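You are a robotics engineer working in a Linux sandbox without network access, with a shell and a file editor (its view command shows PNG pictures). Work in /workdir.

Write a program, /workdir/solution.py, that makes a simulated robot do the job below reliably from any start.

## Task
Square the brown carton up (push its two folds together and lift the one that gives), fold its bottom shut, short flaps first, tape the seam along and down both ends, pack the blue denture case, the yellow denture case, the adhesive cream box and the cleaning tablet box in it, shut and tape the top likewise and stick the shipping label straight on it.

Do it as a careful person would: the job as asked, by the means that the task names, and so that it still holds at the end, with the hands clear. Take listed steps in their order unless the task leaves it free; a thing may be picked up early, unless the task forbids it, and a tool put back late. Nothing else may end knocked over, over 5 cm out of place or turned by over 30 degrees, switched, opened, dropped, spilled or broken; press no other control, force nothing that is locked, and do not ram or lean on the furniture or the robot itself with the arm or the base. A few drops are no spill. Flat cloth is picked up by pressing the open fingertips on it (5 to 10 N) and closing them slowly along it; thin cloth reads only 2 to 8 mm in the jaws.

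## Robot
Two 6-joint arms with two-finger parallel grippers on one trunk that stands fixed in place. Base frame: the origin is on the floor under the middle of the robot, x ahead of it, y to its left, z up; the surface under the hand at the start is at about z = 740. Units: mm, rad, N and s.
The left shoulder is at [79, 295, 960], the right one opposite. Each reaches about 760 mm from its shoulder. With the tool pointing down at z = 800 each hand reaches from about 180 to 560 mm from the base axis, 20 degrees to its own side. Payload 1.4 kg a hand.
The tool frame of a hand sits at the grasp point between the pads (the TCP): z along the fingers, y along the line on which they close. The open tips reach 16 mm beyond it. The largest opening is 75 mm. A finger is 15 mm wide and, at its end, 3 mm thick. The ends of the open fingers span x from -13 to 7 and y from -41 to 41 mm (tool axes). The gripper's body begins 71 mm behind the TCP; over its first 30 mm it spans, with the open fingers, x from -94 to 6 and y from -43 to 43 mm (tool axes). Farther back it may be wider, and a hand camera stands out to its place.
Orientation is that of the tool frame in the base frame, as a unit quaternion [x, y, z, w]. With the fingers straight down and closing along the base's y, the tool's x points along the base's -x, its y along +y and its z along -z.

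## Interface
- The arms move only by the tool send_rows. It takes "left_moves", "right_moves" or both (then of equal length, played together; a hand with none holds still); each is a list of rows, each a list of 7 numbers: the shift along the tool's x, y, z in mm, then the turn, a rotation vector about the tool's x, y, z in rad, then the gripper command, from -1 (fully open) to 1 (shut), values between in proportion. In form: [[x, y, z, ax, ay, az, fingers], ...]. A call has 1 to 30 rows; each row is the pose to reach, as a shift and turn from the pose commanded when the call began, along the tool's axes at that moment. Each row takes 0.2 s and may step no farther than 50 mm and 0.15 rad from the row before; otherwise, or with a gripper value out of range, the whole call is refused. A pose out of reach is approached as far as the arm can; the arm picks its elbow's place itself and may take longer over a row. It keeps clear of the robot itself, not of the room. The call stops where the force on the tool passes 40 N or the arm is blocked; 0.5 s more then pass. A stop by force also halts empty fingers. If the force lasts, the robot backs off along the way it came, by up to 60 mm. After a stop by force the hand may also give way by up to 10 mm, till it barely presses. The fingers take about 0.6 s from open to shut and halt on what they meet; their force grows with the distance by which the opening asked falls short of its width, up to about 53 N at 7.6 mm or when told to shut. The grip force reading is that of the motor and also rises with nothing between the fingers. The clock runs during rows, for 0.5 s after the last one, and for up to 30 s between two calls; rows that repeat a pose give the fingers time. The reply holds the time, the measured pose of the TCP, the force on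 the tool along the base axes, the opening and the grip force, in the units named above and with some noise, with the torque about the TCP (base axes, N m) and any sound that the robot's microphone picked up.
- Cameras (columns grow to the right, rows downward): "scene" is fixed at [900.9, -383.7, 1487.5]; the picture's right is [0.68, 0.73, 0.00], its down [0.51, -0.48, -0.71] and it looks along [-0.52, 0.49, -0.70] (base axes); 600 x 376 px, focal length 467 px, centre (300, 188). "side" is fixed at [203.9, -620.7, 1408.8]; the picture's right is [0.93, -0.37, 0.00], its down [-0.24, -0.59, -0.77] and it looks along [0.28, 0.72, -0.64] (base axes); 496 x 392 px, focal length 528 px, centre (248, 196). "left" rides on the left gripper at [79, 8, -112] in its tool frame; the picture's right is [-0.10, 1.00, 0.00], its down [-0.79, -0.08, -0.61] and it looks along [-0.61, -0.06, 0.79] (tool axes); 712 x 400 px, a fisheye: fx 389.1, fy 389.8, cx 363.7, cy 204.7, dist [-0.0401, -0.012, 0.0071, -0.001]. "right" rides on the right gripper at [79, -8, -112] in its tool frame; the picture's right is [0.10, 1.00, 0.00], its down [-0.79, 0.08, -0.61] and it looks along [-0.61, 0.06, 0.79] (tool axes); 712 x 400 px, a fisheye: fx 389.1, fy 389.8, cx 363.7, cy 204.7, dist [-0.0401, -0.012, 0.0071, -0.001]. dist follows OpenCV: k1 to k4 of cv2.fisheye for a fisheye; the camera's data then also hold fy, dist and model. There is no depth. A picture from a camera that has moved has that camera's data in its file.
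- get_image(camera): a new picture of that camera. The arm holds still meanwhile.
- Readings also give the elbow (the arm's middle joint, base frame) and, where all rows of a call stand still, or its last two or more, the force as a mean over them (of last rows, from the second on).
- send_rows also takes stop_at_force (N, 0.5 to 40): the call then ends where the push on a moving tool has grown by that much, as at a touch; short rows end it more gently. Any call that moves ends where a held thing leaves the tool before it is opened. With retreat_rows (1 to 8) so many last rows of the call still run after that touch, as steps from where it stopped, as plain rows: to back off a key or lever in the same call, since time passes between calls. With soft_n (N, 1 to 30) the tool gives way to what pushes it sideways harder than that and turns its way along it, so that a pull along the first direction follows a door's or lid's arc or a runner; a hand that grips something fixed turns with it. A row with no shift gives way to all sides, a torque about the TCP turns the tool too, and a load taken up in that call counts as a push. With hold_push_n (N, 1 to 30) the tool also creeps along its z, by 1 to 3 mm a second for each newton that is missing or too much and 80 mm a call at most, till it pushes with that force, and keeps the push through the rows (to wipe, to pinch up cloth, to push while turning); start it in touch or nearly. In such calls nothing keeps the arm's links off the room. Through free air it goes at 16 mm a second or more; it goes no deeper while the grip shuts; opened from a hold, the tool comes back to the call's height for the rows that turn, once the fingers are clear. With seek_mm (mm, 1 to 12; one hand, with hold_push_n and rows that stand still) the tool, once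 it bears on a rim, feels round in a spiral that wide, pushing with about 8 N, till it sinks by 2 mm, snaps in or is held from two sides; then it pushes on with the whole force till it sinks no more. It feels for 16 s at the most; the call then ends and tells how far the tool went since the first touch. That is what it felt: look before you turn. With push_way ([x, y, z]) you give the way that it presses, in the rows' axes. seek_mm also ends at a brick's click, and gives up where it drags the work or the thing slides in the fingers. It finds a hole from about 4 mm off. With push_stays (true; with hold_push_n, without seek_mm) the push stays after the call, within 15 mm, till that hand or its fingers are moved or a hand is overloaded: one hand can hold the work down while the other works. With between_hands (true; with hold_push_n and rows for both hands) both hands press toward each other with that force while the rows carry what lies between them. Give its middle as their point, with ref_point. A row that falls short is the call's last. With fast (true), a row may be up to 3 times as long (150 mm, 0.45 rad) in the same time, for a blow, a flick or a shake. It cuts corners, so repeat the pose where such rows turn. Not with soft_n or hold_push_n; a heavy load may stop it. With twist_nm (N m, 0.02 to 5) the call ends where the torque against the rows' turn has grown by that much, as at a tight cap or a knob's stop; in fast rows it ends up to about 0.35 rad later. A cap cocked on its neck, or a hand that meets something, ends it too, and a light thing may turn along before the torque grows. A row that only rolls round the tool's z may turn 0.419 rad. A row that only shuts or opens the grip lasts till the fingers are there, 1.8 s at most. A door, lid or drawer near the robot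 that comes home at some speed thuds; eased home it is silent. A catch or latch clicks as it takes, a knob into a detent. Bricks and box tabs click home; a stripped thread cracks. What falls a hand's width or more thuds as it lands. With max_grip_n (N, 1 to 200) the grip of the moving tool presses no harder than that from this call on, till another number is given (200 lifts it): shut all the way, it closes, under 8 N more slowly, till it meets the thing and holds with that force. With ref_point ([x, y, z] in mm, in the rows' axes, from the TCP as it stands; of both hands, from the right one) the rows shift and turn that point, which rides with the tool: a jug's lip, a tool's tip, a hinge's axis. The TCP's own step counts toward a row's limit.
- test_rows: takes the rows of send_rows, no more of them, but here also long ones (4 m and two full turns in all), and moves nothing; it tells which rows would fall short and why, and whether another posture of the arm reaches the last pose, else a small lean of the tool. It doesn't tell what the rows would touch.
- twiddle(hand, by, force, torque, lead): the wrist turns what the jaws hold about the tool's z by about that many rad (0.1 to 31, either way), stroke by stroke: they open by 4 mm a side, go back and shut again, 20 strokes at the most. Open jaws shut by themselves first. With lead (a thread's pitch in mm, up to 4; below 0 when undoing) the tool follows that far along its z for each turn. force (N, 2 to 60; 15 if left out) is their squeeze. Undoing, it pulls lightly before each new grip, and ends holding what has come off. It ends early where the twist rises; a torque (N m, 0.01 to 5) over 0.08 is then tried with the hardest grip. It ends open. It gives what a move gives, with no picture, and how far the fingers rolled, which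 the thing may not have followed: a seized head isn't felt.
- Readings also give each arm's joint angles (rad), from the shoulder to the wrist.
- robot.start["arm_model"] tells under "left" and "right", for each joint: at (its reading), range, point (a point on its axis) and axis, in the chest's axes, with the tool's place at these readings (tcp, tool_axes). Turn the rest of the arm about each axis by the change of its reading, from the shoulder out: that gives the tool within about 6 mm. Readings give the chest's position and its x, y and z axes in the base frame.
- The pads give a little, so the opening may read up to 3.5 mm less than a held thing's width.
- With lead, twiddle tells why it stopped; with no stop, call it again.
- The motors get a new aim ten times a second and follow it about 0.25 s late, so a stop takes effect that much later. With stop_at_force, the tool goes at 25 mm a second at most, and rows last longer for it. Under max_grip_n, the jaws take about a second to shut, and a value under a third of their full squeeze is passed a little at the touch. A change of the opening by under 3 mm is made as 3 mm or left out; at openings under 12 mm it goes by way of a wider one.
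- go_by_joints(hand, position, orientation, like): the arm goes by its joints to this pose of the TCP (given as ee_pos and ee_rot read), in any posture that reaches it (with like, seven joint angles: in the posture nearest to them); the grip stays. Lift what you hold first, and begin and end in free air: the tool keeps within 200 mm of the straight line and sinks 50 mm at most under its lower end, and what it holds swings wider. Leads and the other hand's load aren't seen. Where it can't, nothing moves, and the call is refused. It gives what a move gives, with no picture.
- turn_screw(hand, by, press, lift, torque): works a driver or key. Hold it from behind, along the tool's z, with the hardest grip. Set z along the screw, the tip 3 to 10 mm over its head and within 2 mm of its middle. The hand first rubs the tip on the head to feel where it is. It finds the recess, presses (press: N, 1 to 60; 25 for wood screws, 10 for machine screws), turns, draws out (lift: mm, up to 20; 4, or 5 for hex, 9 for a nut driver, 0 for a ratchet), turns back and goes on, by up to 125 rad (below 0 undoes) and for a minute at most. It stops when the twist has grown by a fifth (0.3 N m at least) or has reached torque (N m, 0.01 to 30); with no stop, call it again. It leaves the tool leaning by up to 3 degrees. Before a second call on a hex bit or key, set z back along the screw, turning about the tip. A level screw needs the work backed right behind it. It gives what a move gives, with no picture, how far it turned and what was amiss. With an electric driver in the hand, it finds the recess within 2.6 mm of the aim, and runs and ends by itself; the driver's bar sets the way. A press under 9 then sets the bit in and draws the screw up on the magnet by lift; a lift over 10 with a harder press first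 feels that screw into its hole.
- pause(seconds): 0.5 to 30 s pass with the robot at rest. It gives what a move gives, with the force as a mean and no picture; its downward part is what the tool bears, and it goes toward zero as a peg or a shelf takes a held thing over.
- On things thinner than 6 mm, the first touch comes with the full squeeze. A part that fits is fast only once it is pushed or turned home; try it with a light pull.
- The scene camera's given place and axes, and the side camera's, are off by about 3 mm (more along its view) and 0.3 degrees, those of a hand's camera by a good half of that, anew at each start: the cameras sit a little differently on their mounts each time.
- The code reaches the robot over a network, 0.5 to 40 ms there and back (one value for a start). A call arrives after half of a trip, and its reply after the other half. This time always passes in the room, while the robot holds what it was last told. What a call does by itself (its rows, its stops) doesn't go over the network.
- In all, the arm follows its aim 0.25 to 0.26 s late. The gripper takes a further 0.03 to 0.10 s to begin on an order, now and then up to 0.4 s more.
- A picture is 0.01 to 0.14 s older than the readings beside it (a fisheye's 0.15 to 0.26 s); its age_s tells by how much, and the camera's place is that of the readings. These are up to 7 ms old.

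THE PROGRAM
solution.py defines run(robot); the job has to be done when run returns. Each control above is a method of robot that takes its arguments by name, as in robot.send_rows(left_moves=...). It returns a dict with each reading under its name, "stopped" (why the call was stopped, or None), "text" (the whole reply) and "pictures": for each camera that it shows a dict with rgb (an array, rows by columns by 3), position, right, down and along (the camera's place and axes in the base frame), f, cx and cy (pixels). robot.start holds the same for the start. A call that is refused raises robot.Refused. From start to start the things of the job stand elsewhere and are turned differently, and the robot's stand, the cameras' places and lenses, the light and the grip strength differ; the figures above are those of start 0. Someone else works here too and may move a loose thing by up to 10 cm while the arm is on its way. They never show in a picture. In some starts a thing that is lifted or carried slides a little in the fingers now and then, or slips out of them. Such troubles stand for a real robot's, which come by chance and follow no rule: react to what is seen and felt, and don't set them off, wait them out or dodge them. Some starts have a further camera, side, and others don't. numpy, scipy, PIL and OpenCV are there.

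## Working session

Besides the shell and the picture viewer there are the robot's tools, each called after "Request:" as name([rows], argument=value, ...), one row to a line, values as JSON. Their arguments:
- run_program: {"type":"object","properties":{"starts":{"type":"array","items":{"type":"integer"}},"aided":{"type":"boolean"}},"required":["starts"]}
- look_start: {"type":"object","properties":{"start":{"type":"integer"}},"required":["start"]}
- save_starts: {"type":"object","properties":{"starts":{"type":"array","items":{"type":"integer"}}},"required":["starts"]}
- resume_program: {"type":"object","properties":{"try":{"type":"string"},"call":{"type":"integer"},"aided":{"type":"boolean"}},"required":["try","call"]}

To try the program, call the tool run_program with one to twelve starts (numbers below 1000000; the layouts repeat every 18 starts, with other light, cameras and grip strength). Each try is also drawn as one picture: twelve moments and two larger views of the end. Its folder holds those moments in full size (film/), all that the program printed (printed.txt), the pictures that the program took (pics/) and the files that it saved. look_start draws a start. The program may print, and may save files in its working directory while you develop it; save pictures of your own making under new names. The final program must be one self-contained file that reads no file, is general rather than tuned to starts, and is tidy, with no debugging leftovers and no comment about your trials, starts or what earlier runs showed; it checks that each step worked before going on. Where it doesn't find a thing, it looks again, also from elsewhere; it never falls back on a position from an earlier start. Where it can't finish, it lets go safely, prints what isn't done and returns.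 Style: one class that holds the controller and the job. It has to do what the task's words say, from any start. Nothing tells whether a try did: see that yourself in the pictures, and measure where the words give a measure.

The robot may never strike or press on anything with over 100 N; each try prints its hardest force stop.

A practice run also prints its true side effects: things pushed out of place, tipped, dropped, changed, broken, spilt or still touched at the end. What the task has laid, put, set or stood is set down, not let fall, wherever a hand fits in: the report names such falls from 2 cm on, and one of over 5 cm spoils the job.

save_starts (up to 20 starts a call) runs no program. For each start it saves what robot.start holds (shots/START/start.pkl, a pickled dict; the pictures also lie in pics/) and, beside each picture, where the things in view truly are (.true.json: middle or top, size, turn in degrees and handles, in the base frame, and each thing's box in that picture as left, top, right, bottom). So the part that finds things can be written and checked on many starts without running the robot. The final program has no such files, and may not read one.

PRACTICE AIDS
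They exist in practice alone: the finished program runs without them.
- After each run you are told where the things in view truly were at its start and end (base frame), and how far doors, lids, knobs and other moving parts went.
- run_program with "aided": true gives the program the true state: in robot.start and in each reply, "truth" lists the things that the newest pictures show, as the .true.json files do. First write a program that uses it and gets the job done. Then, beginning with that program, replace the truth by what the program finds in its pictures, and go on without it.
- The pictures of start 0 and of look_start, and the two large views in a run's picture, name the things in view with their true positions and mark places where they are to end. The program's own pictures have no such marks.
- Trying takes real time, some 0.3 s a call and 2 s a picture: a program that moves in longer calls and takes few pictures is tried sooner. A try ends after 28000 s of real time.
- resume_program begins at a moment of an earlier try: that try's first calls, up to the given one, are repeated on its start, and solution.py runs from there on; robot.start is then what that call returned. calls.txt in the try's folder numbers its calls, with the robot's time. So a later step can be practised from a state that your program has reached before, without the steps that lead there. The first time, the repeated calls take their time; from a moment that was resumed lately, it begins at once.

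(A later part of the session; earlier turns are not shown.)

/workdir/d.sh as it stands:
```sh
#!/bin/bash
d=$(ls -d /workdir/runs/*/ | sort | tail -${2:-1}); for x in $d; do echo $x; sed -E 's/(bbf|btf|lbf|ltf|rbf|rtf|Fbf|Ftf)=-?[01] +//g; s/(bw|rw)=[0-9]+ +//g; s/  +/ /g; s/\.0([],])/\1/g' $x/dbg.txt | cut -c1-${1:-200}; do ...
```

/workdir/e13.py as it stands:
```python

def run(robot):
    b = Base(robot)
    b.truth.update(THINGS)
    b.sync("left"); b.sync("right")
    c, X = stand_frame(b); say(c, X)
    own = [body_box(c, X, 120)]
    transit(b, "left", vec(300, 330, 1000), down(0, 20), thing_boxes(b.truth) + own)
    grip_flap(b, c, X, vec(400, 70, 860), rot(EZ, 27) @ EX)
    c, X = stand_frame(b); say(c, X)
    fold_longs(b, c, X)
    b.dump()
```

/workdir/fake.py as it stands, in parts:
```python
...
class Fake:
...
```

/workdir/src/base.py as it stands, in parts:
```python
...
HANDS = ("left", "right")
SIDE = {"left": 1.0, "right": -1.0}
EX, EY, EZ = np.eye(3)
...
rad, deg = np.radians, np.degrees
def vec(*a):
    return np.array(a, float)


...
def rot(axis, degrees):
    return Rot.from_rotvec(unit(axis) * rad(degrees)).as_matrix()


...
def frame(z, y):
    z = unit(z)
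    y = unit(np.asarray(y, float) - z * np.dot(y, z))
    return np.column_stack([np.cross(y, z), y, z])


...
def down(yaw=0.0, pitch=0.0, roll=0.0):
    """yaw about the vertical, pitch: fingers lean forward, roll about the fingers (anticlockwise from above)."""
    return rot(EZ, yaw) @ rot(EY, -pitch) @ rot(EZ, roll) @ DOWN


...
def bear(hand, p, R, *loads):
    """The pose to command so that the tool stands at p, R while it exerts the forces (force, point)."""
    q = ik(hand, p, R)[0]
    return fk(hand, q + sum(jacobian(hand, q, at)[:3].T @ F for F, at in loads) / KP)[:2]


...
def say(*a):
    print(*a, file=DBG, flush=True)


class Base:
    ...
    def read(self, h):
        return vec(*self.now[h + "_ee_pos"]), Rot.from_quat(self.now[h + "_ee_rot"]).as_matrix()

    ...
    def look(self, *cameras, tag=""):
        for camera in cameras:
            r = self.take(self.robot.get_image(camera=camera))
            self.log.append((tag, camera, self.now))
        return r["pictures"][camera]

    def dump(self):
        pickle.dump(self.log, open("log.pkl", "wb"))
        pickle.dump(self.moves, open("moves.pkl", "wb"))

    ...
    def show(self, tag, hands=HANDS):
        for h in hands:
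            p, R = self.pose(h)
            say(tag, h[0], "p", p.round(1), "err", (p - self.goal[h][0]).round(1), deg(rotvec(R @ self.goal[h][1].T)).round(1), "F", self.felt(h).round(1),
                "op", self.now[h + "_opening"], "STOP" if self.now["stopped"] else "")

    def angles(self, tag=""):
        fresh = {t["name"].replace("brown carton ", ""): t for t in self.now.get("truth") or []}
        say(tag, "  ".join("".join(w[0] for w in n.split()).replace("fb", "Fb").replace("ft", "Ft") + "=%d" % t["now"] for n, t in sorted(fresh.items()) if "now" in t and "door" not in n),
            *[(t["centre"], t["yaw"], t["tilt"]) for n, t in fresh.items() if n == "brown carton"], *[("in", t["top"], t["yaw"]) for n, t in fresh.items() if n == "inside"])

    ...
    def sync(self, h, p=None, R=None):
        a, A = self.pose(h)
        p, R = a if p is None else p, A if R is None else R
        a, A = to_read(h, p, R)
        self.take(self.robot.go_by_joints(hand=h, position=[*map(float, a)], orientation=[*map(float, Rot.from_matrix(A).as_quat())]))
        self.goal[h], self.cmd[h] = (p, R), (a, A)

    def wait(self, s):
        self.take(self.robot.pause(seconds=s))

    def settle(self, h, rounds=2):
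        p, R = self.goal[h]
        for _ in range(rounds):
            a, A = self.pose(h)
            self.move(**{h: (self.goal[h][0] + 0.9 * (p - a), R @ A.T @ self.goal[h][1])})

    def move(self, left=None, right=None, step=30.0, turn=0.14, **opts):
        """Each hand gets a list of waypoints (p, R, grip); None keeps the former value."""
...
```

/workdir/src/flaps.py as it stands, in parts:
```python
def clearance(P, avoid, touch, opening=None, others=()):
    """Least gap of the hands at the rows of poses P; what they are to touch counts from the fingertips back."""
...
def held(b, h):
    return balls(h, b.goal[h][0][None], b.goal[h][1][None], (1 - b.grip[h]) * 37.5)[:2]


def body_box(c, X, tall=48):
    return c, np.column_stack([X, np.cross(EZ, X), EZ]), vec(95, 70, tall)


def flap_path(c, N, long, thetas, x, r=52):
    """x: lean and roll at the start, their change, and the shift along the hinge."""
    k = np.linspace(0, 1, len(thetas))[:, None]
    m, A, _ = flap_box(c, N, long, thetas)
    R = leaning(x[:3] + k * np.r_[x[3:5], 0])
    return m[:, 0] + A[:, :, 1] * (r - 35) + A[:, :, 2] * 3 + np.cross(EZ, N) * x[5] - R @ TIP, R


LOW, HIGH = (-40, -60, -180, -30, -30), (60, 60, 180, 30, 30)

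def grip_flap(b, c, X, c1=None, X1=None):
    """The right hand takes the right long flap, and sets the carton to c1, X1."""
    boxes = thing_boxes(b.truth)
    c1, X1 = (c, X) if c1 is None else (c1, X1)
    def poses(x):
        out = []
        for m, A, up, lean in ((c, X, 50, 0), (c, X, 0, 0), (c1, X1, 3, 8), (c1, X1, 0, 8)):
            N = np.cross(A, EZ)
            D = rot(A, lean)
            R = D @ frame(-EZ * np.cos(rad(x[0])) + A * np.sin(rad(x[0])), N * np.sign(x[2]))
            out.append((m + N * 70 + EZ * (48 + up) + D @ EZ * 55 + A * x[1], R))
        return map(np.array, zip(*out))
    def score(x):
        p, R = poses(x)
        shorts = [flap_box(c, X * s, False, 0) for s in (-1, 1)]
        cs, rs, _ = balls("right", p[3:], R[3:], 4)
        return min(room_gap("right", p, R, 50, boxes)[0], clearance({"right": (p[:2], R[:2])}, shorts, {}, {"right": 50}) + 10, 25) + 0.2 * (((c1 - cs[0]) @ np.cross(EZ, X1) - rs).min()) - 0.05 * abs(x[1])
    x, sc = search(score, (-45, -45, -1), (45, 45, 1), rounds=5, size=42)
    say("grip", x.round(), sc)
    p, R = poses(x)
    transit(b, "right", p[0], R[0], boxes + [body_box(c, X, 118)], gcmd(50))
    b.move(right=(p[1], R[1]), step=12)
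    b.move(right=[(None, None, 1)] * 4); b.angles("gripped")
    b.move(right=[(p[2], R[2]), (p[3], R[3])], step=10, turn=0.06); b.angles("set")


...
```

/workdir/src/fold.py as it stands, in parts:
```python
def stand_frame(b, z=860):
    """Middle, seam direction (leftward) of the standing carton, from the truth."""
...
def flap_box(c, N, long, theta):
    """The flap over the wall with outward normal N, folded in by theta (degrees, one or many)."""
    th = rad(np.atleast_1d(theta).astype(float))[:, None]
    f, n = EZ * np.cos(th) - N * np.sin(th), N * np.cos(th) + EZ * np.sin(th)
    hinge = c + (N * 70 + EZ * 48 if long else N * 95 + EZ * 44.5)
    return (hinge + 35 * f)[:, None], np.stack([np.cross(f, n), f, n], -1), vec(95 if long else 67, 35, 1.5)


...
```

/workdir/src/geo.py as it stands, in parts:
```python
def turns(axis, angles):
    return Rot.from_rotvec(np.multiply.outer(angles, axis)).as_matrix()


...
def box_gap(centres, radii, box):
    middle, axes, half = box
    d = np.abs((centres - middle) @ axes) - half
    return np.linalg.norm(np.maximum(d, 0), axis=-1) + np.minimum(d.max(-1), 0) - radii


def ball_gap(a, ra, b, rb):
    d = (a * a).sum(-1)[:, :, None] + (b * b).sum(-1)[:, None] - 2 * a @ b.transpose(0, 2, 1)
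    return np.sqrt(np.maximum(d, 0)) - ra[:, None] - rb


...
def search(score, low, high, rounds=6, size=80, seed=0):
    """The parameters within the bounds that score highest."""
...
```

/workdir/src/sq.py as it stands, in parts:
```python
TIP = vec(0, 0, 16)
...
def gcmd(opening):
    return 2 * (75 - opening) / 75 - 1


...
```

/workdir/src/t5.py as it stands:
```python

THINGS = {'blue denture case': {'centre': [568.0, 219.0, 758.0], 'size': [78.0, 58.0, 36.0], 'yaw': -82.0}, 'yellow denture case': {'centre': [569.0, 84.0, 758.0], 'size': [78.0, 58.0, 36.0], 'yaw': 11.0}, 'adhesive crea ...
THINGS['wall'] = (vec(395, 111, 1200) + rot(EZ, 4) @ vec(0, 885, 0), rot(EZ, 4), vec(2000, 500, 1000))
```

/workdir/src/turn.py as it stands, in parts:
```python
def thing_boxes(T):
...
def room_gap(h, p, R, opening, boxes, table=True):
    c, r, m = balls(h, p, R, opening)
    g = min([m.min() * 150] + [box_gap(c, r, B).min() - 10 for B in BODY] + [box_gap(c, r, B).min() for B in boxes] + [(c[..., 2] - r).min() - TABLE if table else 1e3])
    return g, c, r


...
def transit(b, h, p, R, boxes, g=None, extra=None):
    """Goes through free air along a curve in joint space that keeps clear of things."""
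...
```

```bash
cd /workdir
python3 - <<'E'
s=open('src/flaps.py').read()
s=s[:s.index("def grip_flap")]+'''def flap_grip(c, X, x, thetas, up=0, back=0):
    """Poses of the right hand on the right long flap; x: slant, shift along the hinge, side."""
    N = np.cross(X, EZ)
    D = turns(X, -rad(np.atleast_1d(thetas)))
    R = D @ frame(-EZ * np.cos(rad(x[0])) + X * np.sin(rad(x[0])), N * np.sign(x[2]))
    return c + N * 70 + EZ * (48 + up) + D @ (EZ * (52 + back) + X * x[1]), R


def join(*paths):
    return tuple(np.concatenate(part) for part in zip(*paths))


def start_long(b, c, X, c1, X1):
    """The right hand takes the right long flap, sets the carton to c1, X1 and folds that flap over the short ones, which the left hand holds down."""
    boxes = thing_boxes(b.truth)
    Y = np.cross(EZ, X1)
    thetas = np.linspace(0, 60, 4)
    def holder(x):
        R = rot(X1, x[0]) @ rot(Y, x[3]) @ frame(-EZ, X1 * np.sign(x[2]))
        return c1 + Y * x[1] - R @ TIP + np.outer([44, 90], EZ), np.array([R, R])
    def score(x):
        free = join(flap_grip(c, X, x, [0], 0, 50), flap_grip(c, X, x, [0]), flap_grip(c1, X1, x, [35], 0, 50))
        roll = flap_grip(c1, X1, x, thetas)
        g, cs, rs = room_gap("right", *roll, 4, boxes)
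        g2, hc, hr = room_gap("left", *holder(x[3:]), 75, boxes + [flap_box(c1, Y, True, 0)])
        return min(room_gap("right", *free, 45, boxes)[0], g, g2 + 5, box_gap(cs, rs, body_box(c1, X1)).min() + 12, ball_gap(cs, rs, hc[:1], hr).min() - 8,
                   ball_gap(cs[2:3], rs, hc[1:], hr).min() - 8, box_gap(hc[:1], hr, flap_box(c1, -Y, True, 60)).min() + 5, 20) - 0.05 * abs(x[1]) - 0.3 * abs(x[6]) - 0.05 * abs(x[4])
    x, sc = search(score, (20, -75, -1, -45, 0, -1, -15), (75, -20, 1, 10, 45, 1, 15), rounds=12, size=72)
    say("grip", x.round(), sc)
    W = lambda path: list(zip(*path))
    transit(b, "right", *W(flap_grip(c, X, x, [0], 0, 50))[0], boxes + [body_box(c, X, 118)], gcmd(45))
    b.move(right=W(flap_grip(c, X, x, [0])), step=12)
    b.move(right=[(None, None, 1)] * 4); b.angles("gripped")
    b.move(right=W(join(flap_grip(c, X, x, [0], 4), flap_grip(c1, X1, x, [0], 4), flap_grip(c1, X1, x, [0]))), step=10, turn=0.06); b.angles("set")
    q, Q = holder(x[3:])
    transit(b, "left", q[1] + EZ * 35, Q[0], boxes + [body_box(c1, X1, 70), flap_box(c1, Y, True, 0), flap_box(c1, -Y, True, 0)], -1)
    b.move(left=(q[1],), step=15)
    b.move(left=bear("left", q[0], Q[0], (-EZ * 2, q[0])), step=8); b.angles("shorts down"); b.show("hold", ["left"])
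    for w in W(flap_grip(c1, X1, x, thetas[1:])):
        b.move(right=w, step=8, turn=0.08); b.angles("roll")
    b.look("scene"); b.wait(5)
    b.move(right=W(flap_grip(c1, X1, x, [35])) + [(None, None, gcmd(25))] * 3 + W(flap_grip(c1, X1, x, [35], 0, 50)), step=10, turn=0.08); b.angles("released")
    b.move(left=(q[1] + EZ * 35 + Y * 10, Q[0]), step=15); b.angles("out")


def fold_longs(b, c, X):
    boxes = thing_boxes(b.truth)
    Y = np.cross(EZ, X)
    thetas = {"left": np.array([-25, -10, 0, 15, 35, 55, 75, 90]), "right": np.array([0, 20, 35, 50, 65, 75, 85, 90])}
    flaps = {h: flap_box(c, Y * SIDE[h], True, thetas[h]) for h in HANDS}
    poses = lambda x: {"left": flap_path(c, Y, True, thetas["left"], np.r_[x[:5], x[10]], 45), "right": flap_path(c, -Y, True, thetas["right"], np.r_[x[5:10], -x[10]], 45)}
    x, sc = search(lambda x: min(clearance(poses(x), boxes, {h: list(flaps.values()) for h in HANDS}), 25) - 0.02 * np.abs(x[[3, 4, 8, 9]]).sum() - 0.1 * abs(x[10]),
                   LOW + LOW + (-25,), HIGH + HIGH + (25,), rounds=20, size=80)
    say("longs", x.round(), sc)
    P = poses(x)
    for h in ("right", "left"):
        transit(b, h, P[h][0][0] + Y * SIDE[h] * 10, P[h][1][0], boxes + [body_box(c, X, 120)], 1)
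    W = lambda k, f=0: {h: bear(h, P[h][0][k], P[h][1][k], (f * -flaps[h][1][k][:, 2], P[h][0][k])) for h in HANDS}
    for k in range(8):
        b.move(**W(k, 3 * (k > 2)), step=8); b.angles(k)
    b.move(**W(7, 7), step=8); b.show("held"); b.angles()
    b.wait(15); b.angles("held")
    for k in (5, 3, 1):
        b.move(**W(k), step=12)
    b.move(**{h: (b.goal[h][0] + EZ * 30 + Y * SIDE[h] * 30,) for h in HANDS}); b.angles("free")
'''
open('src/flaps.py','w').write(s)
s=open('e13.py').read()
s=s.replace("grip_flap(","start_long(")
open('e13.py','w').write(s)
E
./b.sh src/geo.py src/sq.py src/turn.py src/fold.py src/flaps.py src/t5.py e13.py; python3 - <<'E' 2>&1 | cut -c1-160
import sys,solution as S, fake
S.DBG=sys.stdout
S.Base.show = S.Base.angles = S.Base.dump = lambda *a, **k: None
L=[(S.vec(359,91,860),S.rot(S.EZ,92)@S.EX),(S.vec(400,70,860),S.rot(S.EZ,27)@S.EX)]
S.stand_frame=lambda b:L.pop(0)
S.run(fake.Fake({"left": (S.vec(330, 300, 1000), S.down()), "right": (S.vec(350, -50, 1000), S.down(30,20))}))
E
```

```text
[359.  91. 860.] [-0.03  1.    0.  ]
transit left 0 [ 26.  32.  37.  43.  48.  53.  59.  64.  69.  75.  80.  86.  91.  96. 102. 107. 113. 117. 116. 114. 113.]
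grip [ 75. -75.  -0. -15.  30.   1.   4.] 10.863161025469905
transit right -4 [26. 29. 32. 36. 38. 40. 42. 43. 45. 46. 43. 39. 37. 35. 35. 34. 33. 33. 30. 26. 22.]
transit left -5 [ 94. 102. 112. 122. 119. 108.  95.  83.  71.  60.  52.  46.  41.  40.  40.  38.  37.  37.  37.  35.  32.]
[400.  70. 860.] [0.89 0.45 0.  ]
longs [ 33. -44.  34.   3.  10.   5.  39. -13.   0.   1.  -0.] 24.719672207946925
transit right -12 [-5. -5. -4. -3. -2. -1.  1.  3.  4.  1.  5.  8. 10. 13. 15. 16. 14. 10.  4.  2.  1.]
transit left -3 [ 1.  2.  4.  6.  8. 10. 13. 17. 20. 23. 25. 26. 28. 29. 31. 34. 38. 32. 23. 12.  8.]
```

Request:
resume_program(try="runs/028_start5", call=79, aided=true)

```text
start 5: the program ran to its end; ended at 295 s after 37 calls; force stops 0; side effects: none; picture: runs/032_start5/film.png
truly, at the start (base frame, mm): blue denture case middle [568.0, 219.0, 758.0], turned -82.0 degrees; brown carton inside top [348.0, 178.0, 813.0], turned -86.0 degrees; yellow denture case middle [569.0, 84.0, 758.0], turned 11.0 degrees; adhesive cream box middle [366.0, -171.0, 752.0], turned 144.0 degrees; cleaning tablet box middle [573.0, -31.0, 757.0], turned -102.0 degrees; shipping label middle [530.0, -160.0, 815.0], turned -86.0 degrees; brown carton left bottom flap middle [308.0, 200.0, 748.0], turned to 0.0 degrees (shut 90.0, open 0.0); brown carton left wall middle [388.0, 206.0, 748.0], turned to 2.0 degrees (shut 90.0, open 0.0); brown carton front bottom flap middle [306.0, 175.0, 742.0], turned to 0.0 degrees (shut 90.0, open 0.0); brown carton left top flap middle [468.0, 211.0, 748.0], turned to 0.0 degrees (shut 90.0, open 0.0); brown carton front top flap middle [474.0, 187.0, 742.0], turned to 0.0 degrees (shut 90.0, open 0.0);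 brown carton back bottom flap middle [316.0, 35.0, 751.0], turned to 0.0 degrees (shut 90.0, open 0.0); brown carton back wall middle [400.0, 41.0, 751.0], turned to 178.0 degrees (shut 90.0, open 0.0); red tape gun middle [418.0, 395.0, 769.0], turned 9.0 degrees; brown carton right bottom flap middle [322.0, 10.0, 744.0], turned to -0.0 degrees (shut 90.0, open 0.0); brown carton right wall middle [402.0, 16.0, 744.0], turned to 2.0 degrees (shut 90.0, open 0.0)
truly, at the end (base frame, mm): brown carton middle [379.0, 93.0, 859.0], turned -154.0 degrees; blue denture case middle [568.0, 219.0, 758.0], turned -82.0 degrees; brown carton inside top [411.0, 28.0, 901.0], turned -154.0 degrees; yellow denture case middle [569.0, 84.0, 758.0], turned 11.0 degrees; adhesive cream box middle [366.0, -171.0, 752.0], turned 144.0 degrees; cleaning tablet box middle [573.0, -31.0, 757.0], turned -102.0 degrees; shipping label middle [530.0, -160.0, 815.0], turned -86.0 degrees; brown carton back bottom flap middle [432.0, -10.0, 929.0], turned to 52.2 degrees (shut 90.0, open 0.0); brown carton front bottom flap middle [380.0, 92.0, 943.0], turned to 1.4 degrees (shut 90.0, open 0.0); brown carton left bottom flap middle [467.0, 55.0, 905.0], turned to 87.8 degrees (shut 90.0, open 0.0); brown carton right bottom flap middle [357.0, 3.0, 906.0], turned to 86.0 degrees (shut 90.0, open 0.0); brown carton back wall middle [445.0, -35.0, 859.0], turned to 88.9 degrees (shut 90.0, open 0.0); brown carton left wall middle [499.0, 71.0, 859.0], turned to 91.1 degrees (shut 90.0, open 0.0); brown carton right wall middle [325.0, -13.0, 859.0], turned to 91.1 degrees (shut 90.0, open 0.0); brown carton back top flap middle [444.0, -34.0, 775.0], turned to 1.2 degrees (shut 90.0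, open 0.0); brown carton front top flap middle [379.0, 93.0, 775.0], turned to 0.0 degrees (shut 90.0, open 0.0)
truly, parts that move: brown carton left bottom flap turns from 90 (shut) to 0 (open) degrees: 0 at the start, 0 to 98.3 on the way, 87.8 at the end; brown carton left wall turns from 90 (shut) to 0 (open) degrees: 2 at the start, 2 to 92.7 on the way, 91.1 at the end; brown carton front bottom flap turns from 90 (shut) to 0 (open) degrees: 0 at the start, -3.8 to 10.7 on the way, 1.4 at the end; brown carton left top flap turns from 90 (shut) to 0 (open) degrees: 0 at the start, 0 to 0 on the way, 0 at the end; brown carton front top flap turns from 90 (shut) to 0 (open) degrees: 0 at the start, -1.9 to 1.4 on the way, 0 at the end; brown carton back bottom flap turns from 90 (shut) to 0 (open) degrees: 0 at the start, -5.8 to 90.3 on the way, 52.2 at the end; brown carton back wall turns from 90 (shut) to 0 (open) degrees: 178 at the start, 87.3 to 178 on the way, 88.9 at the end; brown carton right bottom flap turns from 90 (shut) to 0 (open) degrees: -0 at the start, -0 to 90 on the way, 86 at the end
```

```bash
cd /workdir && ./d.sh 170 | grep -v "^transit"
```

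```text
/workdir/runs/032_start5/
[359. 91. 860.] [-0.03 1. -0. ]
grip [ 75. -75. -0. -15. 30. 1. 4.] 10.863161025469905
gripped lbf=81 lw=87 rbf=74 ([287, 88, 859], -88, 90) ('in', [359, 91, 901], -88.0)
set lbf=81 lw=92 rbf=74 ([358, 137, 863], -152, 90) ('in', [390, 72, 904], -152.0)
shorts down lbf=96 lw=92 rbf=88 ([359, 137, 862], -152, 90) ('in', [390, 72, 904], -152.0)
hold l p [385.9 102.7 924.4] err [ 2.6 -0. 9.9] [-0.5 -1.4 0.3] F [ 0.3 -0.7 -4.3] op 74.7 
roll bbf=16 lbf=98 lw=92 rbf=88 ([358, 136, 863], -153, 90) ('in', [389, 71, 905], -153.0)
roll bbf=36 lbf=97 lw=91 rbf=88 ([359, 135, 863], -153, 90) ('in', [390, 71, 905], -153.0)
roll bbf=56 Fbf=-3 lbf=98 lw=91 rbf=89 ([359, 135, 862], -152, 90) ('in', [391, 71, 904], -152.0)
released bbf=30 lbf=92 lw=91 rbf=87 ([359, 136, 859], -152, 90) ('in', [393, 72, 901], -152.0)
out bbf=30 lbf=85 lw=90 rbf=82 ([359, 136, 859], -152, 90) ('in', [392, 73, 901], -152.0)
[392. 73. 860.] [ 0.88 0.47 -0. ]
longs [ 24. -60. 25. -1. 7. -17. 54. 48. 1. 0. 0.] 24.806490802429806
0 bbf=30 lbf=85 lw=90 rbf=82 ([359, 136, 859], -152, 90) ('in', [392, 73, 901], -152.0)
1 bbf=30 lbf=85 lw=90 rbf=82 ([359, 136, 859], -152, 90) ('in', [392, 73, 901], -152.0)
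2 bbf=30 Fbf=4 lbf=85 lw=90 rbf=82 ([360, 136, 859], -153, 90) ('in', [393, 73, 901], -153.0)
3 bbf=52 btf=3 Fbf=10 lbf=88 lw=91 rbf=85 ([361, 131, 861], -153, 91) ('in', [394, 67, 902], -153.0)
4 bbf=71 btf=8 Fbf=10 lbf=89 lw=92 rbf=87 ([364, 122, 864], -153, 92) ('in', [398, 56, 903], -153.0)
5 bbf=78 btf=2 lbf=89 lw=92 rbf=88 ([374, 101, 859], -153, 90) ('in', [406, 37, 901], -153.0)
6 bbf=84 btf=3 lbf=89 lw=92 rbf=89 ([376, 97, 859], -153, 90) ('in', [408, 33, 901], -153.0)
7 bbf=85 btf=3 lbf=89 lw=92 rbf=89 ([381, 93, 859], -154, 90) ('in', [412, 28, 901], -154.0)
held l p [366.9 117.6 894.8] err [3.9 0.4 5.3] [-0.8 -0.7 0.1] F [ 0.6 -1.9 -2.2] op 0.0 
held r p [411.2 35.2 910.2] err [ 4. 8.8 24.8] [ 4.4 -1. 0.1] F [-0.5 -0.1 -5.2] op 0.0 
 bbf=90 btf=3 lbf=90 lw=91 rbf=90 ([380, 93, 859], -154, 90) ('in', [412, 28, 901], -154.0)
held bbf=90 btf=3 lbf=90 lw=91 rbf=90 ([380, 93, 859], -154, 90) ('in', [412, 28, 901], -154.0)
free bbf=52 lbf=87 lw=91 rbf=86 ([379, 93, 859], -154, 90) ('in', [411, 28, 901], -154.0)
```

```bash
cd /workdir && python3 - <<'E'
s=open('src/flaps.py').read()
s=s[:s.index('    b.look("scene"); b.wait(5)')]+'''    b.move(left=(q[1] + EZ * 35 + Y * 10, Q[0]), step=15); b.angles("out")
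    thetas = np.linspace(-25, 90, 8)
    flap = flap_box(c1, Y, True, thetas)
    still = [held(b, "right")]
    y, sc = search(lambda y: min(clearance({"left": flap_path(c1, Y, True, thetas, y, 56)}, boxes, {"left": [flap, flap_box(c1, -Y, True, ROLL)]}, None, still), 20)
                   - 0.02 * np.abs(y[3:5]).sum() - 0.1 * abs(y[5] - 20), LOW + (-50,), HIGH + (50,), rounds=12, size=60)
    say("second", y.round(), sc)
    q, Q = flap_path(c1, Y, True, thetas, y, 56)
    transit(b, "left", q[0] + Y * 10, Q[0], boxes + [body_box(c1, X1, 120)], 1)
    for k in range(8):
        b.move(left=bear("left", q[k], Q[k], (-flap[1][k][:, 2] * min(k, 3), q[k])), step=8); b.angles(k)
    b.show("held"); b.look("scene"); b.wait(12); b.angles()
    b.move(left=[(q[k], Q[k]) for k in (6, 5, 4)] + [(q[4] + EZ * 30 + Y * 30, Q[4])], step=12)
    b.move(right=W(flap_grip(c1, X1, x, [42])) + [(None, None, gcmd(25))] * 3, step=10, turn=0.08)
    b.move(right=(b.goal["right"][0] - b.goal["right"][1][:, 2] * 50,), step=12); b.angles("released")


def hold_longs(b, c, X, along=62, force=12):
    boxes = thing_boxes(b.truth)
    Y = np.cross(EZ, X)
    def poses(x):
        R = rot(Y, x[0]) @ frame(-EZ, Y * np.sign(x[1]))
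        return c + X * along - R @ TIP + np.outer([110, 50], EZ), np.array([R, R])
    x, sc = search(lambda x: min(room_gap("right", *poses(x), 75, boxes)[0], 12) + 0.2 * x[0], (-40, -1), (30, 1), rounds=4, size=30)
    say("holder", x, sc)
    p, R = poses(x)
    transit(b, "right", p[0], R[0], boxes + [body_box(c, X, 100)], -1)
    b.move(right=(p[1], R[1]), step=8); b.angles()
    b.move(right=bear("right", p[1], R[1], (-EZ * force, p[1])), step=6); b.angles("held"); b.show("held", ["right"])
'''
s=s.replace("thetas = np.linspace(0, 60, 4)","thetas = np.linspace(0, ROLL, 4)").replace("flap_box(c1, -Y, True, 60)","flap_box(c1, -Y, True, ROLL)").replace("def start_long","ROLL = 72\n\n\ndef start_long")
s=s.replace("flap_grip(c1, X1, x, [35], 0, 50))\n        roll","flap_grip(c1, X1, x, [42]))\n        roll")
open('src/flaps.py','w').write(s)
E
cat > src/gun.py <<'E'


def gun_grip(c, yaw, flip, a, gam):
    G = rot(EZ, yaw)
    return c + G @ vec(a, -15, -7), G @ frame(-EZ * np.cos(rad(gam)) + EX * np.sin(rad(gam)), EY * flip)


def gun_balls(flip, a, gam):
    S = np.array([(x, -15, 0, 18) for x in (-140, -112, -84, -56)] + [(35, 12, 0, 56), (-20, -15, -10, 22), (95, -30, -22, 12), (125, -25, 0, 14)] + [(142, -47, z, 13) for z in (-17, 0, 17)], float)
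    p, R = gun_grip(np.zeros(3), 0, flip, a, gam)
    return np.column_stack([(S[:, :3] - p) @ R, S[:, 3]])


def take_gun(b, c, yaw, flip, a, gam, boxes):
    p, R = gun_grip(c, yaw, flip, a, gam)
    transit(b, "left", p - R[:, 2] * 70, R, boxes + [(c, rot(EZ, yaw), vec(153, 62, 29))], gcmd(55))
    b.move(left=(p - R[:, 2] * 35,), step=15); b.settle("left", 1); b.look("left")
    b.move(left=(p, R), step=8); b.show("at", ["left"])
    b.move(left=[(None, None, 1)] * 4); b.show("shut", ["left"])


def loaded(c, yaw, flip, a, gam, up=0, share=1.0):
    p, R = gun_grip(c + EZ * up, yaw, flip, a, gam)
    return bear("left", p, R, (EZ * 4.5 * share, c + rot(EZ, yaw) @ vec(30, 0, 0)))


def gun_truth(b):
    b.look("side"); b.look("scene")
    g = b.truth["red tape gun"]; say(g)
    return vec(*g["centre"]), g["yaw"]


def turn_gun(b, c, yaw, yaw1, flip, boxes):
    """Turns the lying gun about its roll."""
    a, gam = -60, 0
    take_gun(b, c, yaw, flip, a, gam, boxes)
    hub = c + rot(EZ, yaw) @ vec(35, 12, 0)
    at = lambda y: hub - rot(EZ, y) @ vec(35, 12, 0)
    b.move(left=loaded(c, yaw, flip, a, gam, 10), step=6)
    b.move(left=[loaded(at(y), y, flip, a, gam, 10) for y in np.linspace(yaw, yaw1, 6)[1:]], step=12, turn=0.08); b.show("turned", ["left"])
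    b.move(left=loaded(at(yaw1), yaw1, flip, a, gam, 0, 0), step=5)
    b.move(left=[(None, None, gcmd(55))] * 3)
    b.move(left=(b.goal["left"][0] + EZ * 70,), step=15)
    return at(yaw1), yaw1
E
cat > e13.py <<'E'

def run(robot):
    b = Base(robot)
    b.truth.update(THINGS)
    b.sync("left"); b.sync("right")
    c, X = stand_frame(b); say(c, X)
    own = [body_box(c, X, 120)]
    transit(b, "left", vec(300, 330, 1000), down(0, 20), thing_boxes(b.truth) + own)
    start_long(b, c, X, vec(400, 70, 860), rot(EZ, 27) @ EX)
    c, X = stand_frame(b); say(c, X)
    own = [body_box(c, X, 100)]
    T = dict(b.truth); g = T.pop("red tape gun")
    boxes = thing_boxes(T) + own
    gc, gy = turn_gun(b, vec(*g["centre"]), g["yaw"], g["yaw"] + 72, 1, boxes)
    say(gc, gy)
    gc, gy = gun_truth(b)
    take_gun(b, gc, gy, -1, -60, 0, boxes)
    b.move(left=loaded(gc, gy, -1, -60, 0, 60), step=10); b.show("up", ["left"])
    gun_truth(b)
    hold_longs(b, c, X)
    b.look("side", "scene", "right")
    b.dump()
E
./b.sh src/geo.py src/sq.py src/turn.py src/fold.py src/flaps.py src/gun.py src/t5.py e13.py; cat > f1.py <<'E'
import sys,solution as S, fake
S.DBG=sys.stdout
S.Base.show = S.Base.angles = S.Base.dump = lambda *a, **k: None
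L=[(S.vec(359,91,860),S.rot(S.EZ,92)@S.EX),(S.vec(400,70,860),S.rot(S.EZ,27)@S.EX)]
S.stand_frame=lambda b:L.pop(0)
S.gun_truth=lambda b:(S.vec(457,376,769),81)
S.run(fake.Fake({"left": (S.vec(330, 300, 1000), S.down()), "right": (S.vec(350, -50, 1000), S.down(30,20))}))
E
python3 f1.py | cut -c1-150
```

```text
[359.  91. 860.] [-0.03  1.    0.  ]
transit left 0 [ 26.  32.  37.  43.  48.  53.  59.  64.  69.  75.  80.  86.  91.  96. 102. 107. 113. 117. 116. 114. 113.]
grip [ 75. -75.  -0. -19.  26.   1.   2.] 9.967762220329151
transit right -4 [26. 29. 32. 36. 38. 40. 42. 43. 45. 46. 43. 39. 37. 35. 35. 34. 33. 33. 30. 26. 22.]
transit left -5 [ 94. 103. 114. 124. 116. 106.  95.  85.  74.  63.  54.  47.  43.  40.  39.  39.  38.  36.  36.  35.  36.]
second [ 34. -48.  17.   0.  -0.  20.] 19.98416633365291
transit left -3 [ 2.  4.  7.  9. 11. 13. 16. 18. 21. 24. 27. 29. 30. 32. 34. 37. 39. 34. 27. 21. 17.]
[400.  70. 860.] [0.89 0.45 0.  ]
transit left -5 [11. 23. 34. 34. 33. 34. 38. 45. 54. 62. 71. 80. 89. 82. 72. 62. 53. 44. 35. 26. 18.]
[457.07 375.88 769.  ] 81.0
transit left -2 [18. 23. 26. 29. 30. 31. 32. 31. 31. 30. 29. 29. 28. 27. 26. 25. 23. 22. 21. 19. 18.]
holder [-33.28   0.26] 5.3442307865118375
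transit right -12 [ 12.  27.  77.  83.  89.  95. 101. 108. 115. 119. 117. 107.  95.  84.  75.  68.  52.  31.  16.   7.   7.]
```

Request:
resume_program(try="runs/028_start5", call=79, aided=true)

```text
start 5: the program ran to its end; ended at 326 s after 61 calls; force stops 0; side effects: pk carton back is still touched; picture: runs/033_start5/film.png
truly, at the start (base frame, mm): blue denture case middle [568.0, 219.0, 758.0], turned -82.0 degrees; brown carton inside top [348.0, 178.0, 813.0], turned -86.0 degrees; yellow denture case middle [569.0, 84.0, 758.0], turned 11.0 degrees; adhesive cream box middle [366.0, -171.0, 752.0], turned 144.0 degrees; cleaning tablet box middle [573.0, -31.0, 757.0], turned -102.0 degrees; shipping label middle [530.0, -160.0, 815.0], turned -86.0 degrees; brown carton left bottom flap middle [308.0, 200.0, 748.0], turned to 0.0 degrees (shut 90.0, open 0.0); brown carton left wall middle [388.0, 206.0, 748.0], turned to 2.0 degrees (shut 90.0, open 0.0); brown carton front bottom flap middle [306.0, 175.0, 742.0], turned to 0.0 degrees (shut 90.0, open 0.0); brown carton left top flap middle [468.0, 211.0, 748.0], turned to 0.0 degrees (shut 90.0, open 0.0); brown carton front top flap middle [474.0, 187.0, 742.0], turned to 0.0 degrees (shut 90.0, open 0.0); brown carton back bottom flap middle [316.0, 35.0, 751.0], turned to 0.0 degrees (shut 90.0, open 0.0); brown carton back wall middle [400.0, 41.0, 751.0], turned to 178.0 degrees (shut 90.0, open 0.0); red tape gun middle [418.0, 395.0, 769.0], turned 9.0 degrees; brown carton right bottom flap middle [322.0, 10.0, 744.0], turned to -0.0 degrees (shut 90.0, open 0.0); brown carton right wall middle [402.0, 16.0, 744.0], turned to 2.0 degrees (shut 90.0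, open 0.0)
truly, at the end (base frame, mm): brown carton middle [416.0, 79.0, 742.0], turned -173.0 degrees; blue denture case middle [568.0, 219.0, 758.0], turned -82.0 degrees; yellow denture case middle [588.0, 94.0, 758.0], turned 15.0 degrees; adhesive cream box middle [366.0, -171.0, 752.0], turned 144.0 degrees; cleaning tablet box middle [573.0, -31.0, 757.0], turned -102.0 degrees; shipping label middle [530.0, -160.0, 815.0], turned -86.0 degrees; brown carton back wall middle [419.0, 82.0, 886.0], turned to 88.8 degrees (shut 90.0, open 0.0); brown carton back bottom flap middle [409.0, 159.0, 866.0], turned to 33.0 degrees (shut 90.0, open 0.0); brown carton back top flap middle [429.0, -2.0, 887.0], turned to 0.9 degrees (shut 90.0, open 0.0); red tape gun middle [446.0, 369.0, 769.0], turned 73.0 degrees; brown carton left bottom flap middle [472.0, 134.0, 814.0], turned to 86.6 degrees (shut 90.0, open 0.0); brown carton left wall middle [513.0, 92.0, 814.0], turned to 91.2 degrees (shut 90.0, open 0.0); brown carton right bottom flap middle [350.0, 122.0, 813.0], turned to 82.6 degrees (shut 90.0, open 0.0); brown carton right wall middle [321.0, 69.0, 814.0], turned to 91.2 degrees (shut 90.0, open 0.0); brown carton left top flap middle [522.0, 13.0, 815.0], turned to 1.4 degrees (shut 90.0, open 0.0); brown carton right top flap middle [330.0, -11.0, 815.0], turned to -0.9 degrees (shut 90.0, open 0.0)
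truly, parts that move: brown carton left bottom flap turns from 90 (shut) to 0 (open) degrees: 0 at the start, 0 to 102.6 on the way, 86.6 at the end; brown carton left wall turns from 90 (shut) to 0 (open) degrees: 2 at the start, 2 to 92.7 on the way, 91.2 at the end; brown carton front bottom flap turns from 90 (shut) to 0 (open) degrees: 0 at the start, -13.2 to 2.8 on the way, 2.4 at the end; brown carton left top flap turns from 90 (shut) to 0 (open) degrees: 0 at the start, 0 to 1.4 on the way, 1.4 at the end; brown carton front top flap turns from 90 (shut) to 0 (open) degrees: 0 at the start, -7.4 to 1.4 on the way, -7.4 at the end; brown carton back bottom flap turns from 90 (shut) to 0 (open) degrees: 0 at the start, -5.8 to 64.2 on the way, 33 at the end; brown carton back wall turns from 90 (shut) to 0 (open) degrees: 178 at the start, 87.3 to 178 on the way, 88.8 at the end; brown carton right bottom flap turns from 90 (shut) to 0 (open) degrees: -0 at the start, -0 to 93.3 on the way, 82.6 at the end
```

```bash
cd /workdir && ./d.sh 170 | grep -v "^transit"; ls runs/033*/pics/*.png | tail -12
```

```text
/workdir/runs/033_start5/
[359. 91. 860.] [-0.03 1. -0. ]
grip [ 75. -75. -0. -19. 26. 1. 2.] 9.967762220329151
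gripped lbf=81 lw=87 rbf=74 ([287, 88, 859], -88, 90) ('in', [359, 90, 901], -88.0)
set lbf=81 lw=92 rbf=74 ([357, 136, 863], -152, 90) ('in', [389, 72, 905], -152.0)
shorts down lbf=97 lw=92 rbf=90 ([358, 136, 863], -152, 90) ('in', [390, 72, 904], -152.0)
hold l p [386.6 99. 924.5] err [ 3. -0.8 10.7] [-0.6 -1.6 0.4] F [ 0.5 -0.9 -4.5] op 74.7 
roll bbf=20 lbf=98 lw=92 rbf=90 ([357, 136, 863], -153, 90) ('in', [388, 71, 905], -153.0)
roll bbf=45 lbf=98 lw=92 rbf=90 ([357, 135, 863], -153, 90) ('in', [389, 70, 905], -153.0)
roll bbf=62 Fbf=-12 Ftf=-3 lbf=102 lw=92 rbf=93 ([355, 137, 864], -152, 87) ('in', [385, 74, 910], -152.0)
out bbf=62 Fbf=-12 lbf=88 lw=92 rbf=86 ([355, 138, 864], -152, 87) ('in', [385, 76, 910], -152.0)
second [ 34. -48. 17. 0. -0. 20.] 19.98416633365291
0 bbf=62 Fbf=-12 lbf=88 lw=92 rbf=86 ([357, 135, 864], -153, 87) ('in', [386, 72, 910], -153.0)
1 bbf=62 Fbf=-12 lbf=88 lw=92 rbf=86 ([358, 134, 864], -154, 87) ('in', [386, 70, 910], -154.0)
2 bbf=62 Fbf=-13 lbf=88 lw=92 rbf=86 ([358, 134, 864], -153, 87) ('in', [386, 71, 910], -153.0)
3 bbf=62 Fbf=-13 lbf=88 lw=92 rbf=86 ([359, 133, 864], -154, 87) ('in', [387, 70, 910], -154.0)
4 bbf=62 Fbf=-13 lbf=88 lw=92 rbf=86 ([365, 124, 862], -156, 87) ('in', [392, 60, 909], -156.0)
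5 bbf=62 Fbf=-13 lbf=88 lw=92 rbf=86 ([374, 110, 857], -158, 85) ('in', [398, 47, 905], -158.0)
6 bbf=62 Fbf=-13 lbf=88 lw=92 rbf=86 ([378, 103, 856], -160, 86) ('in', [401, 39, 903], -160.0)
7 bbf=62 Fbf=-12 lbf=88 lw=92 rbf=86 ([383, 99, 855], -163, 86) ('in', [403, 33, 901], -163.0)
held l p [387.9 79.8 978.7] err [ 27.7 -10.1 75.3] [ -8.5 -12.8 -1.2] F [ 7.6 -12.1 -15.4] op 0.0 
held r p [350.4 -5. 938.5] err [ 7.9 -22.6 14.4] [ 6. -1.3 -7.8] F [-0.9 5.2 1.2] op 3.4 
 bbf=62 Fbf=-12 lbf=88 lw=92 rbf=86 ([383, 99, 855], -163, 86) ('in', [403, 33, 901], -163.0)
released bbf=35 Fbf=-2 Ftf=-7 lbf=86 lw=90 rbf=84 ([362, 138, 859], -154, 90) ('in', [393, 73, 901], -154.0)
[393. 73. 860.] [ 0.9 0.44 -0. ]
at l p [363.9 369.8 767.1] err [ 2.9 -1. 5.1] [ 0. -0.6 -0. ] F [-0.1 0.2 -3.5] op 54.9 
shut l p [363.1 371.9 767.3] err [2. 1.1 5.3] [ 0.4 -0.4 0.1] F [ 0.1 -0.1 -3.7] op 21.9 
turned l p [464.3 314.6 776.2] err [-6. -4.4 -5.8] [-1.2 0.9 -0.4] F [-0.2 1.5 2.3] op 21.9 
[457.07 375.88 769. ] 81.0
{'name': 'red tape gun', 'centre': [458, 366, 769], 'size': [307, 125, 58], 'yaw': 82, 'tilt': 0, 'foot_top_z': [740, 798], 'handles': [[462, 271, 769]]}
at l p [508.7 306.9 804.4] err [44.2 2.4 42.4] [ -2.4 -10.1 2.4] F [ 1.3 2.9 -12. ] op 54.9 
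shut l p [477. 302.4 769.7] err [12.5 -2.1 7.7] [-0.7 -2.6 0.1] F [-0.5 0.8 -2.1] op 0.0 
up l p [466.6 312.7 824.8] err [ -4.7 -1.1 -11. ] [-0.5 1.3 -0. ] F [-0.8 -0.6 4.4] op 0.0 
{'name': 'red tape gun', 'centre': [446, 369, 769], 'size': [307, 125, 58], 'yaw': 73, 'tilt': 0, 'foot_top_z': [740, 798], 'handles': [[436, 274, 769]]}
holder [-32.85 0.35] 5.430812674178878
 bbf=35 lbf=87 lw=91 rbf=82 ([416, 79, 744], -173, 2)
held bbf=33 lbf=86 lw=91 rbf=82 ([416, 79, 742], -173, 1)
held r p [435.4 91.9 907.4] err [25.2 24.8 46.9] [ 7.4 -7.9 -0.1] F [-0.9 -0.4 -8.6] op 75.0 
runs/033_start5/pics/134_scene.png
runs/033_start5/pics/140_side.png
runs/033_start5/pics/141_scene.png
runs/033_start5/pics/145_left.png
runs/033_start5/pics/154_side.png
runs/033_start5/pics/155_scene.png
runs/033_start5/pics/160_left.png
runs/033_start5/pics/165_side.png
runs/033_start5/pics/166_scene.png
runs/033_start5/pics/170_side.png
runs/033_start5/pics/171_scene.png
runs/033_start5/pics/172_right.png
```

```bash
cd /workdir && d=runs/033_start5/pics; python3 - <<'E'
from PIL import Image
d='/workdir/runs/033_start5/pics/'
a=Image.open(d+'134_scene.png').crop((230,70,450,300)).resize((770,805),Image.LANCZOS)
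b=Image.open(d+'160_left.png'); c=Image.open(d+'145_left.png')
m=Image.new('RGB',(770+712,805)); m.paste(a,(0,0)); m.paste(b,(770,0)); m.paste(c,(770,402)); m.save('/workdir/v/m.png')
E
```

```text
(no output)
```

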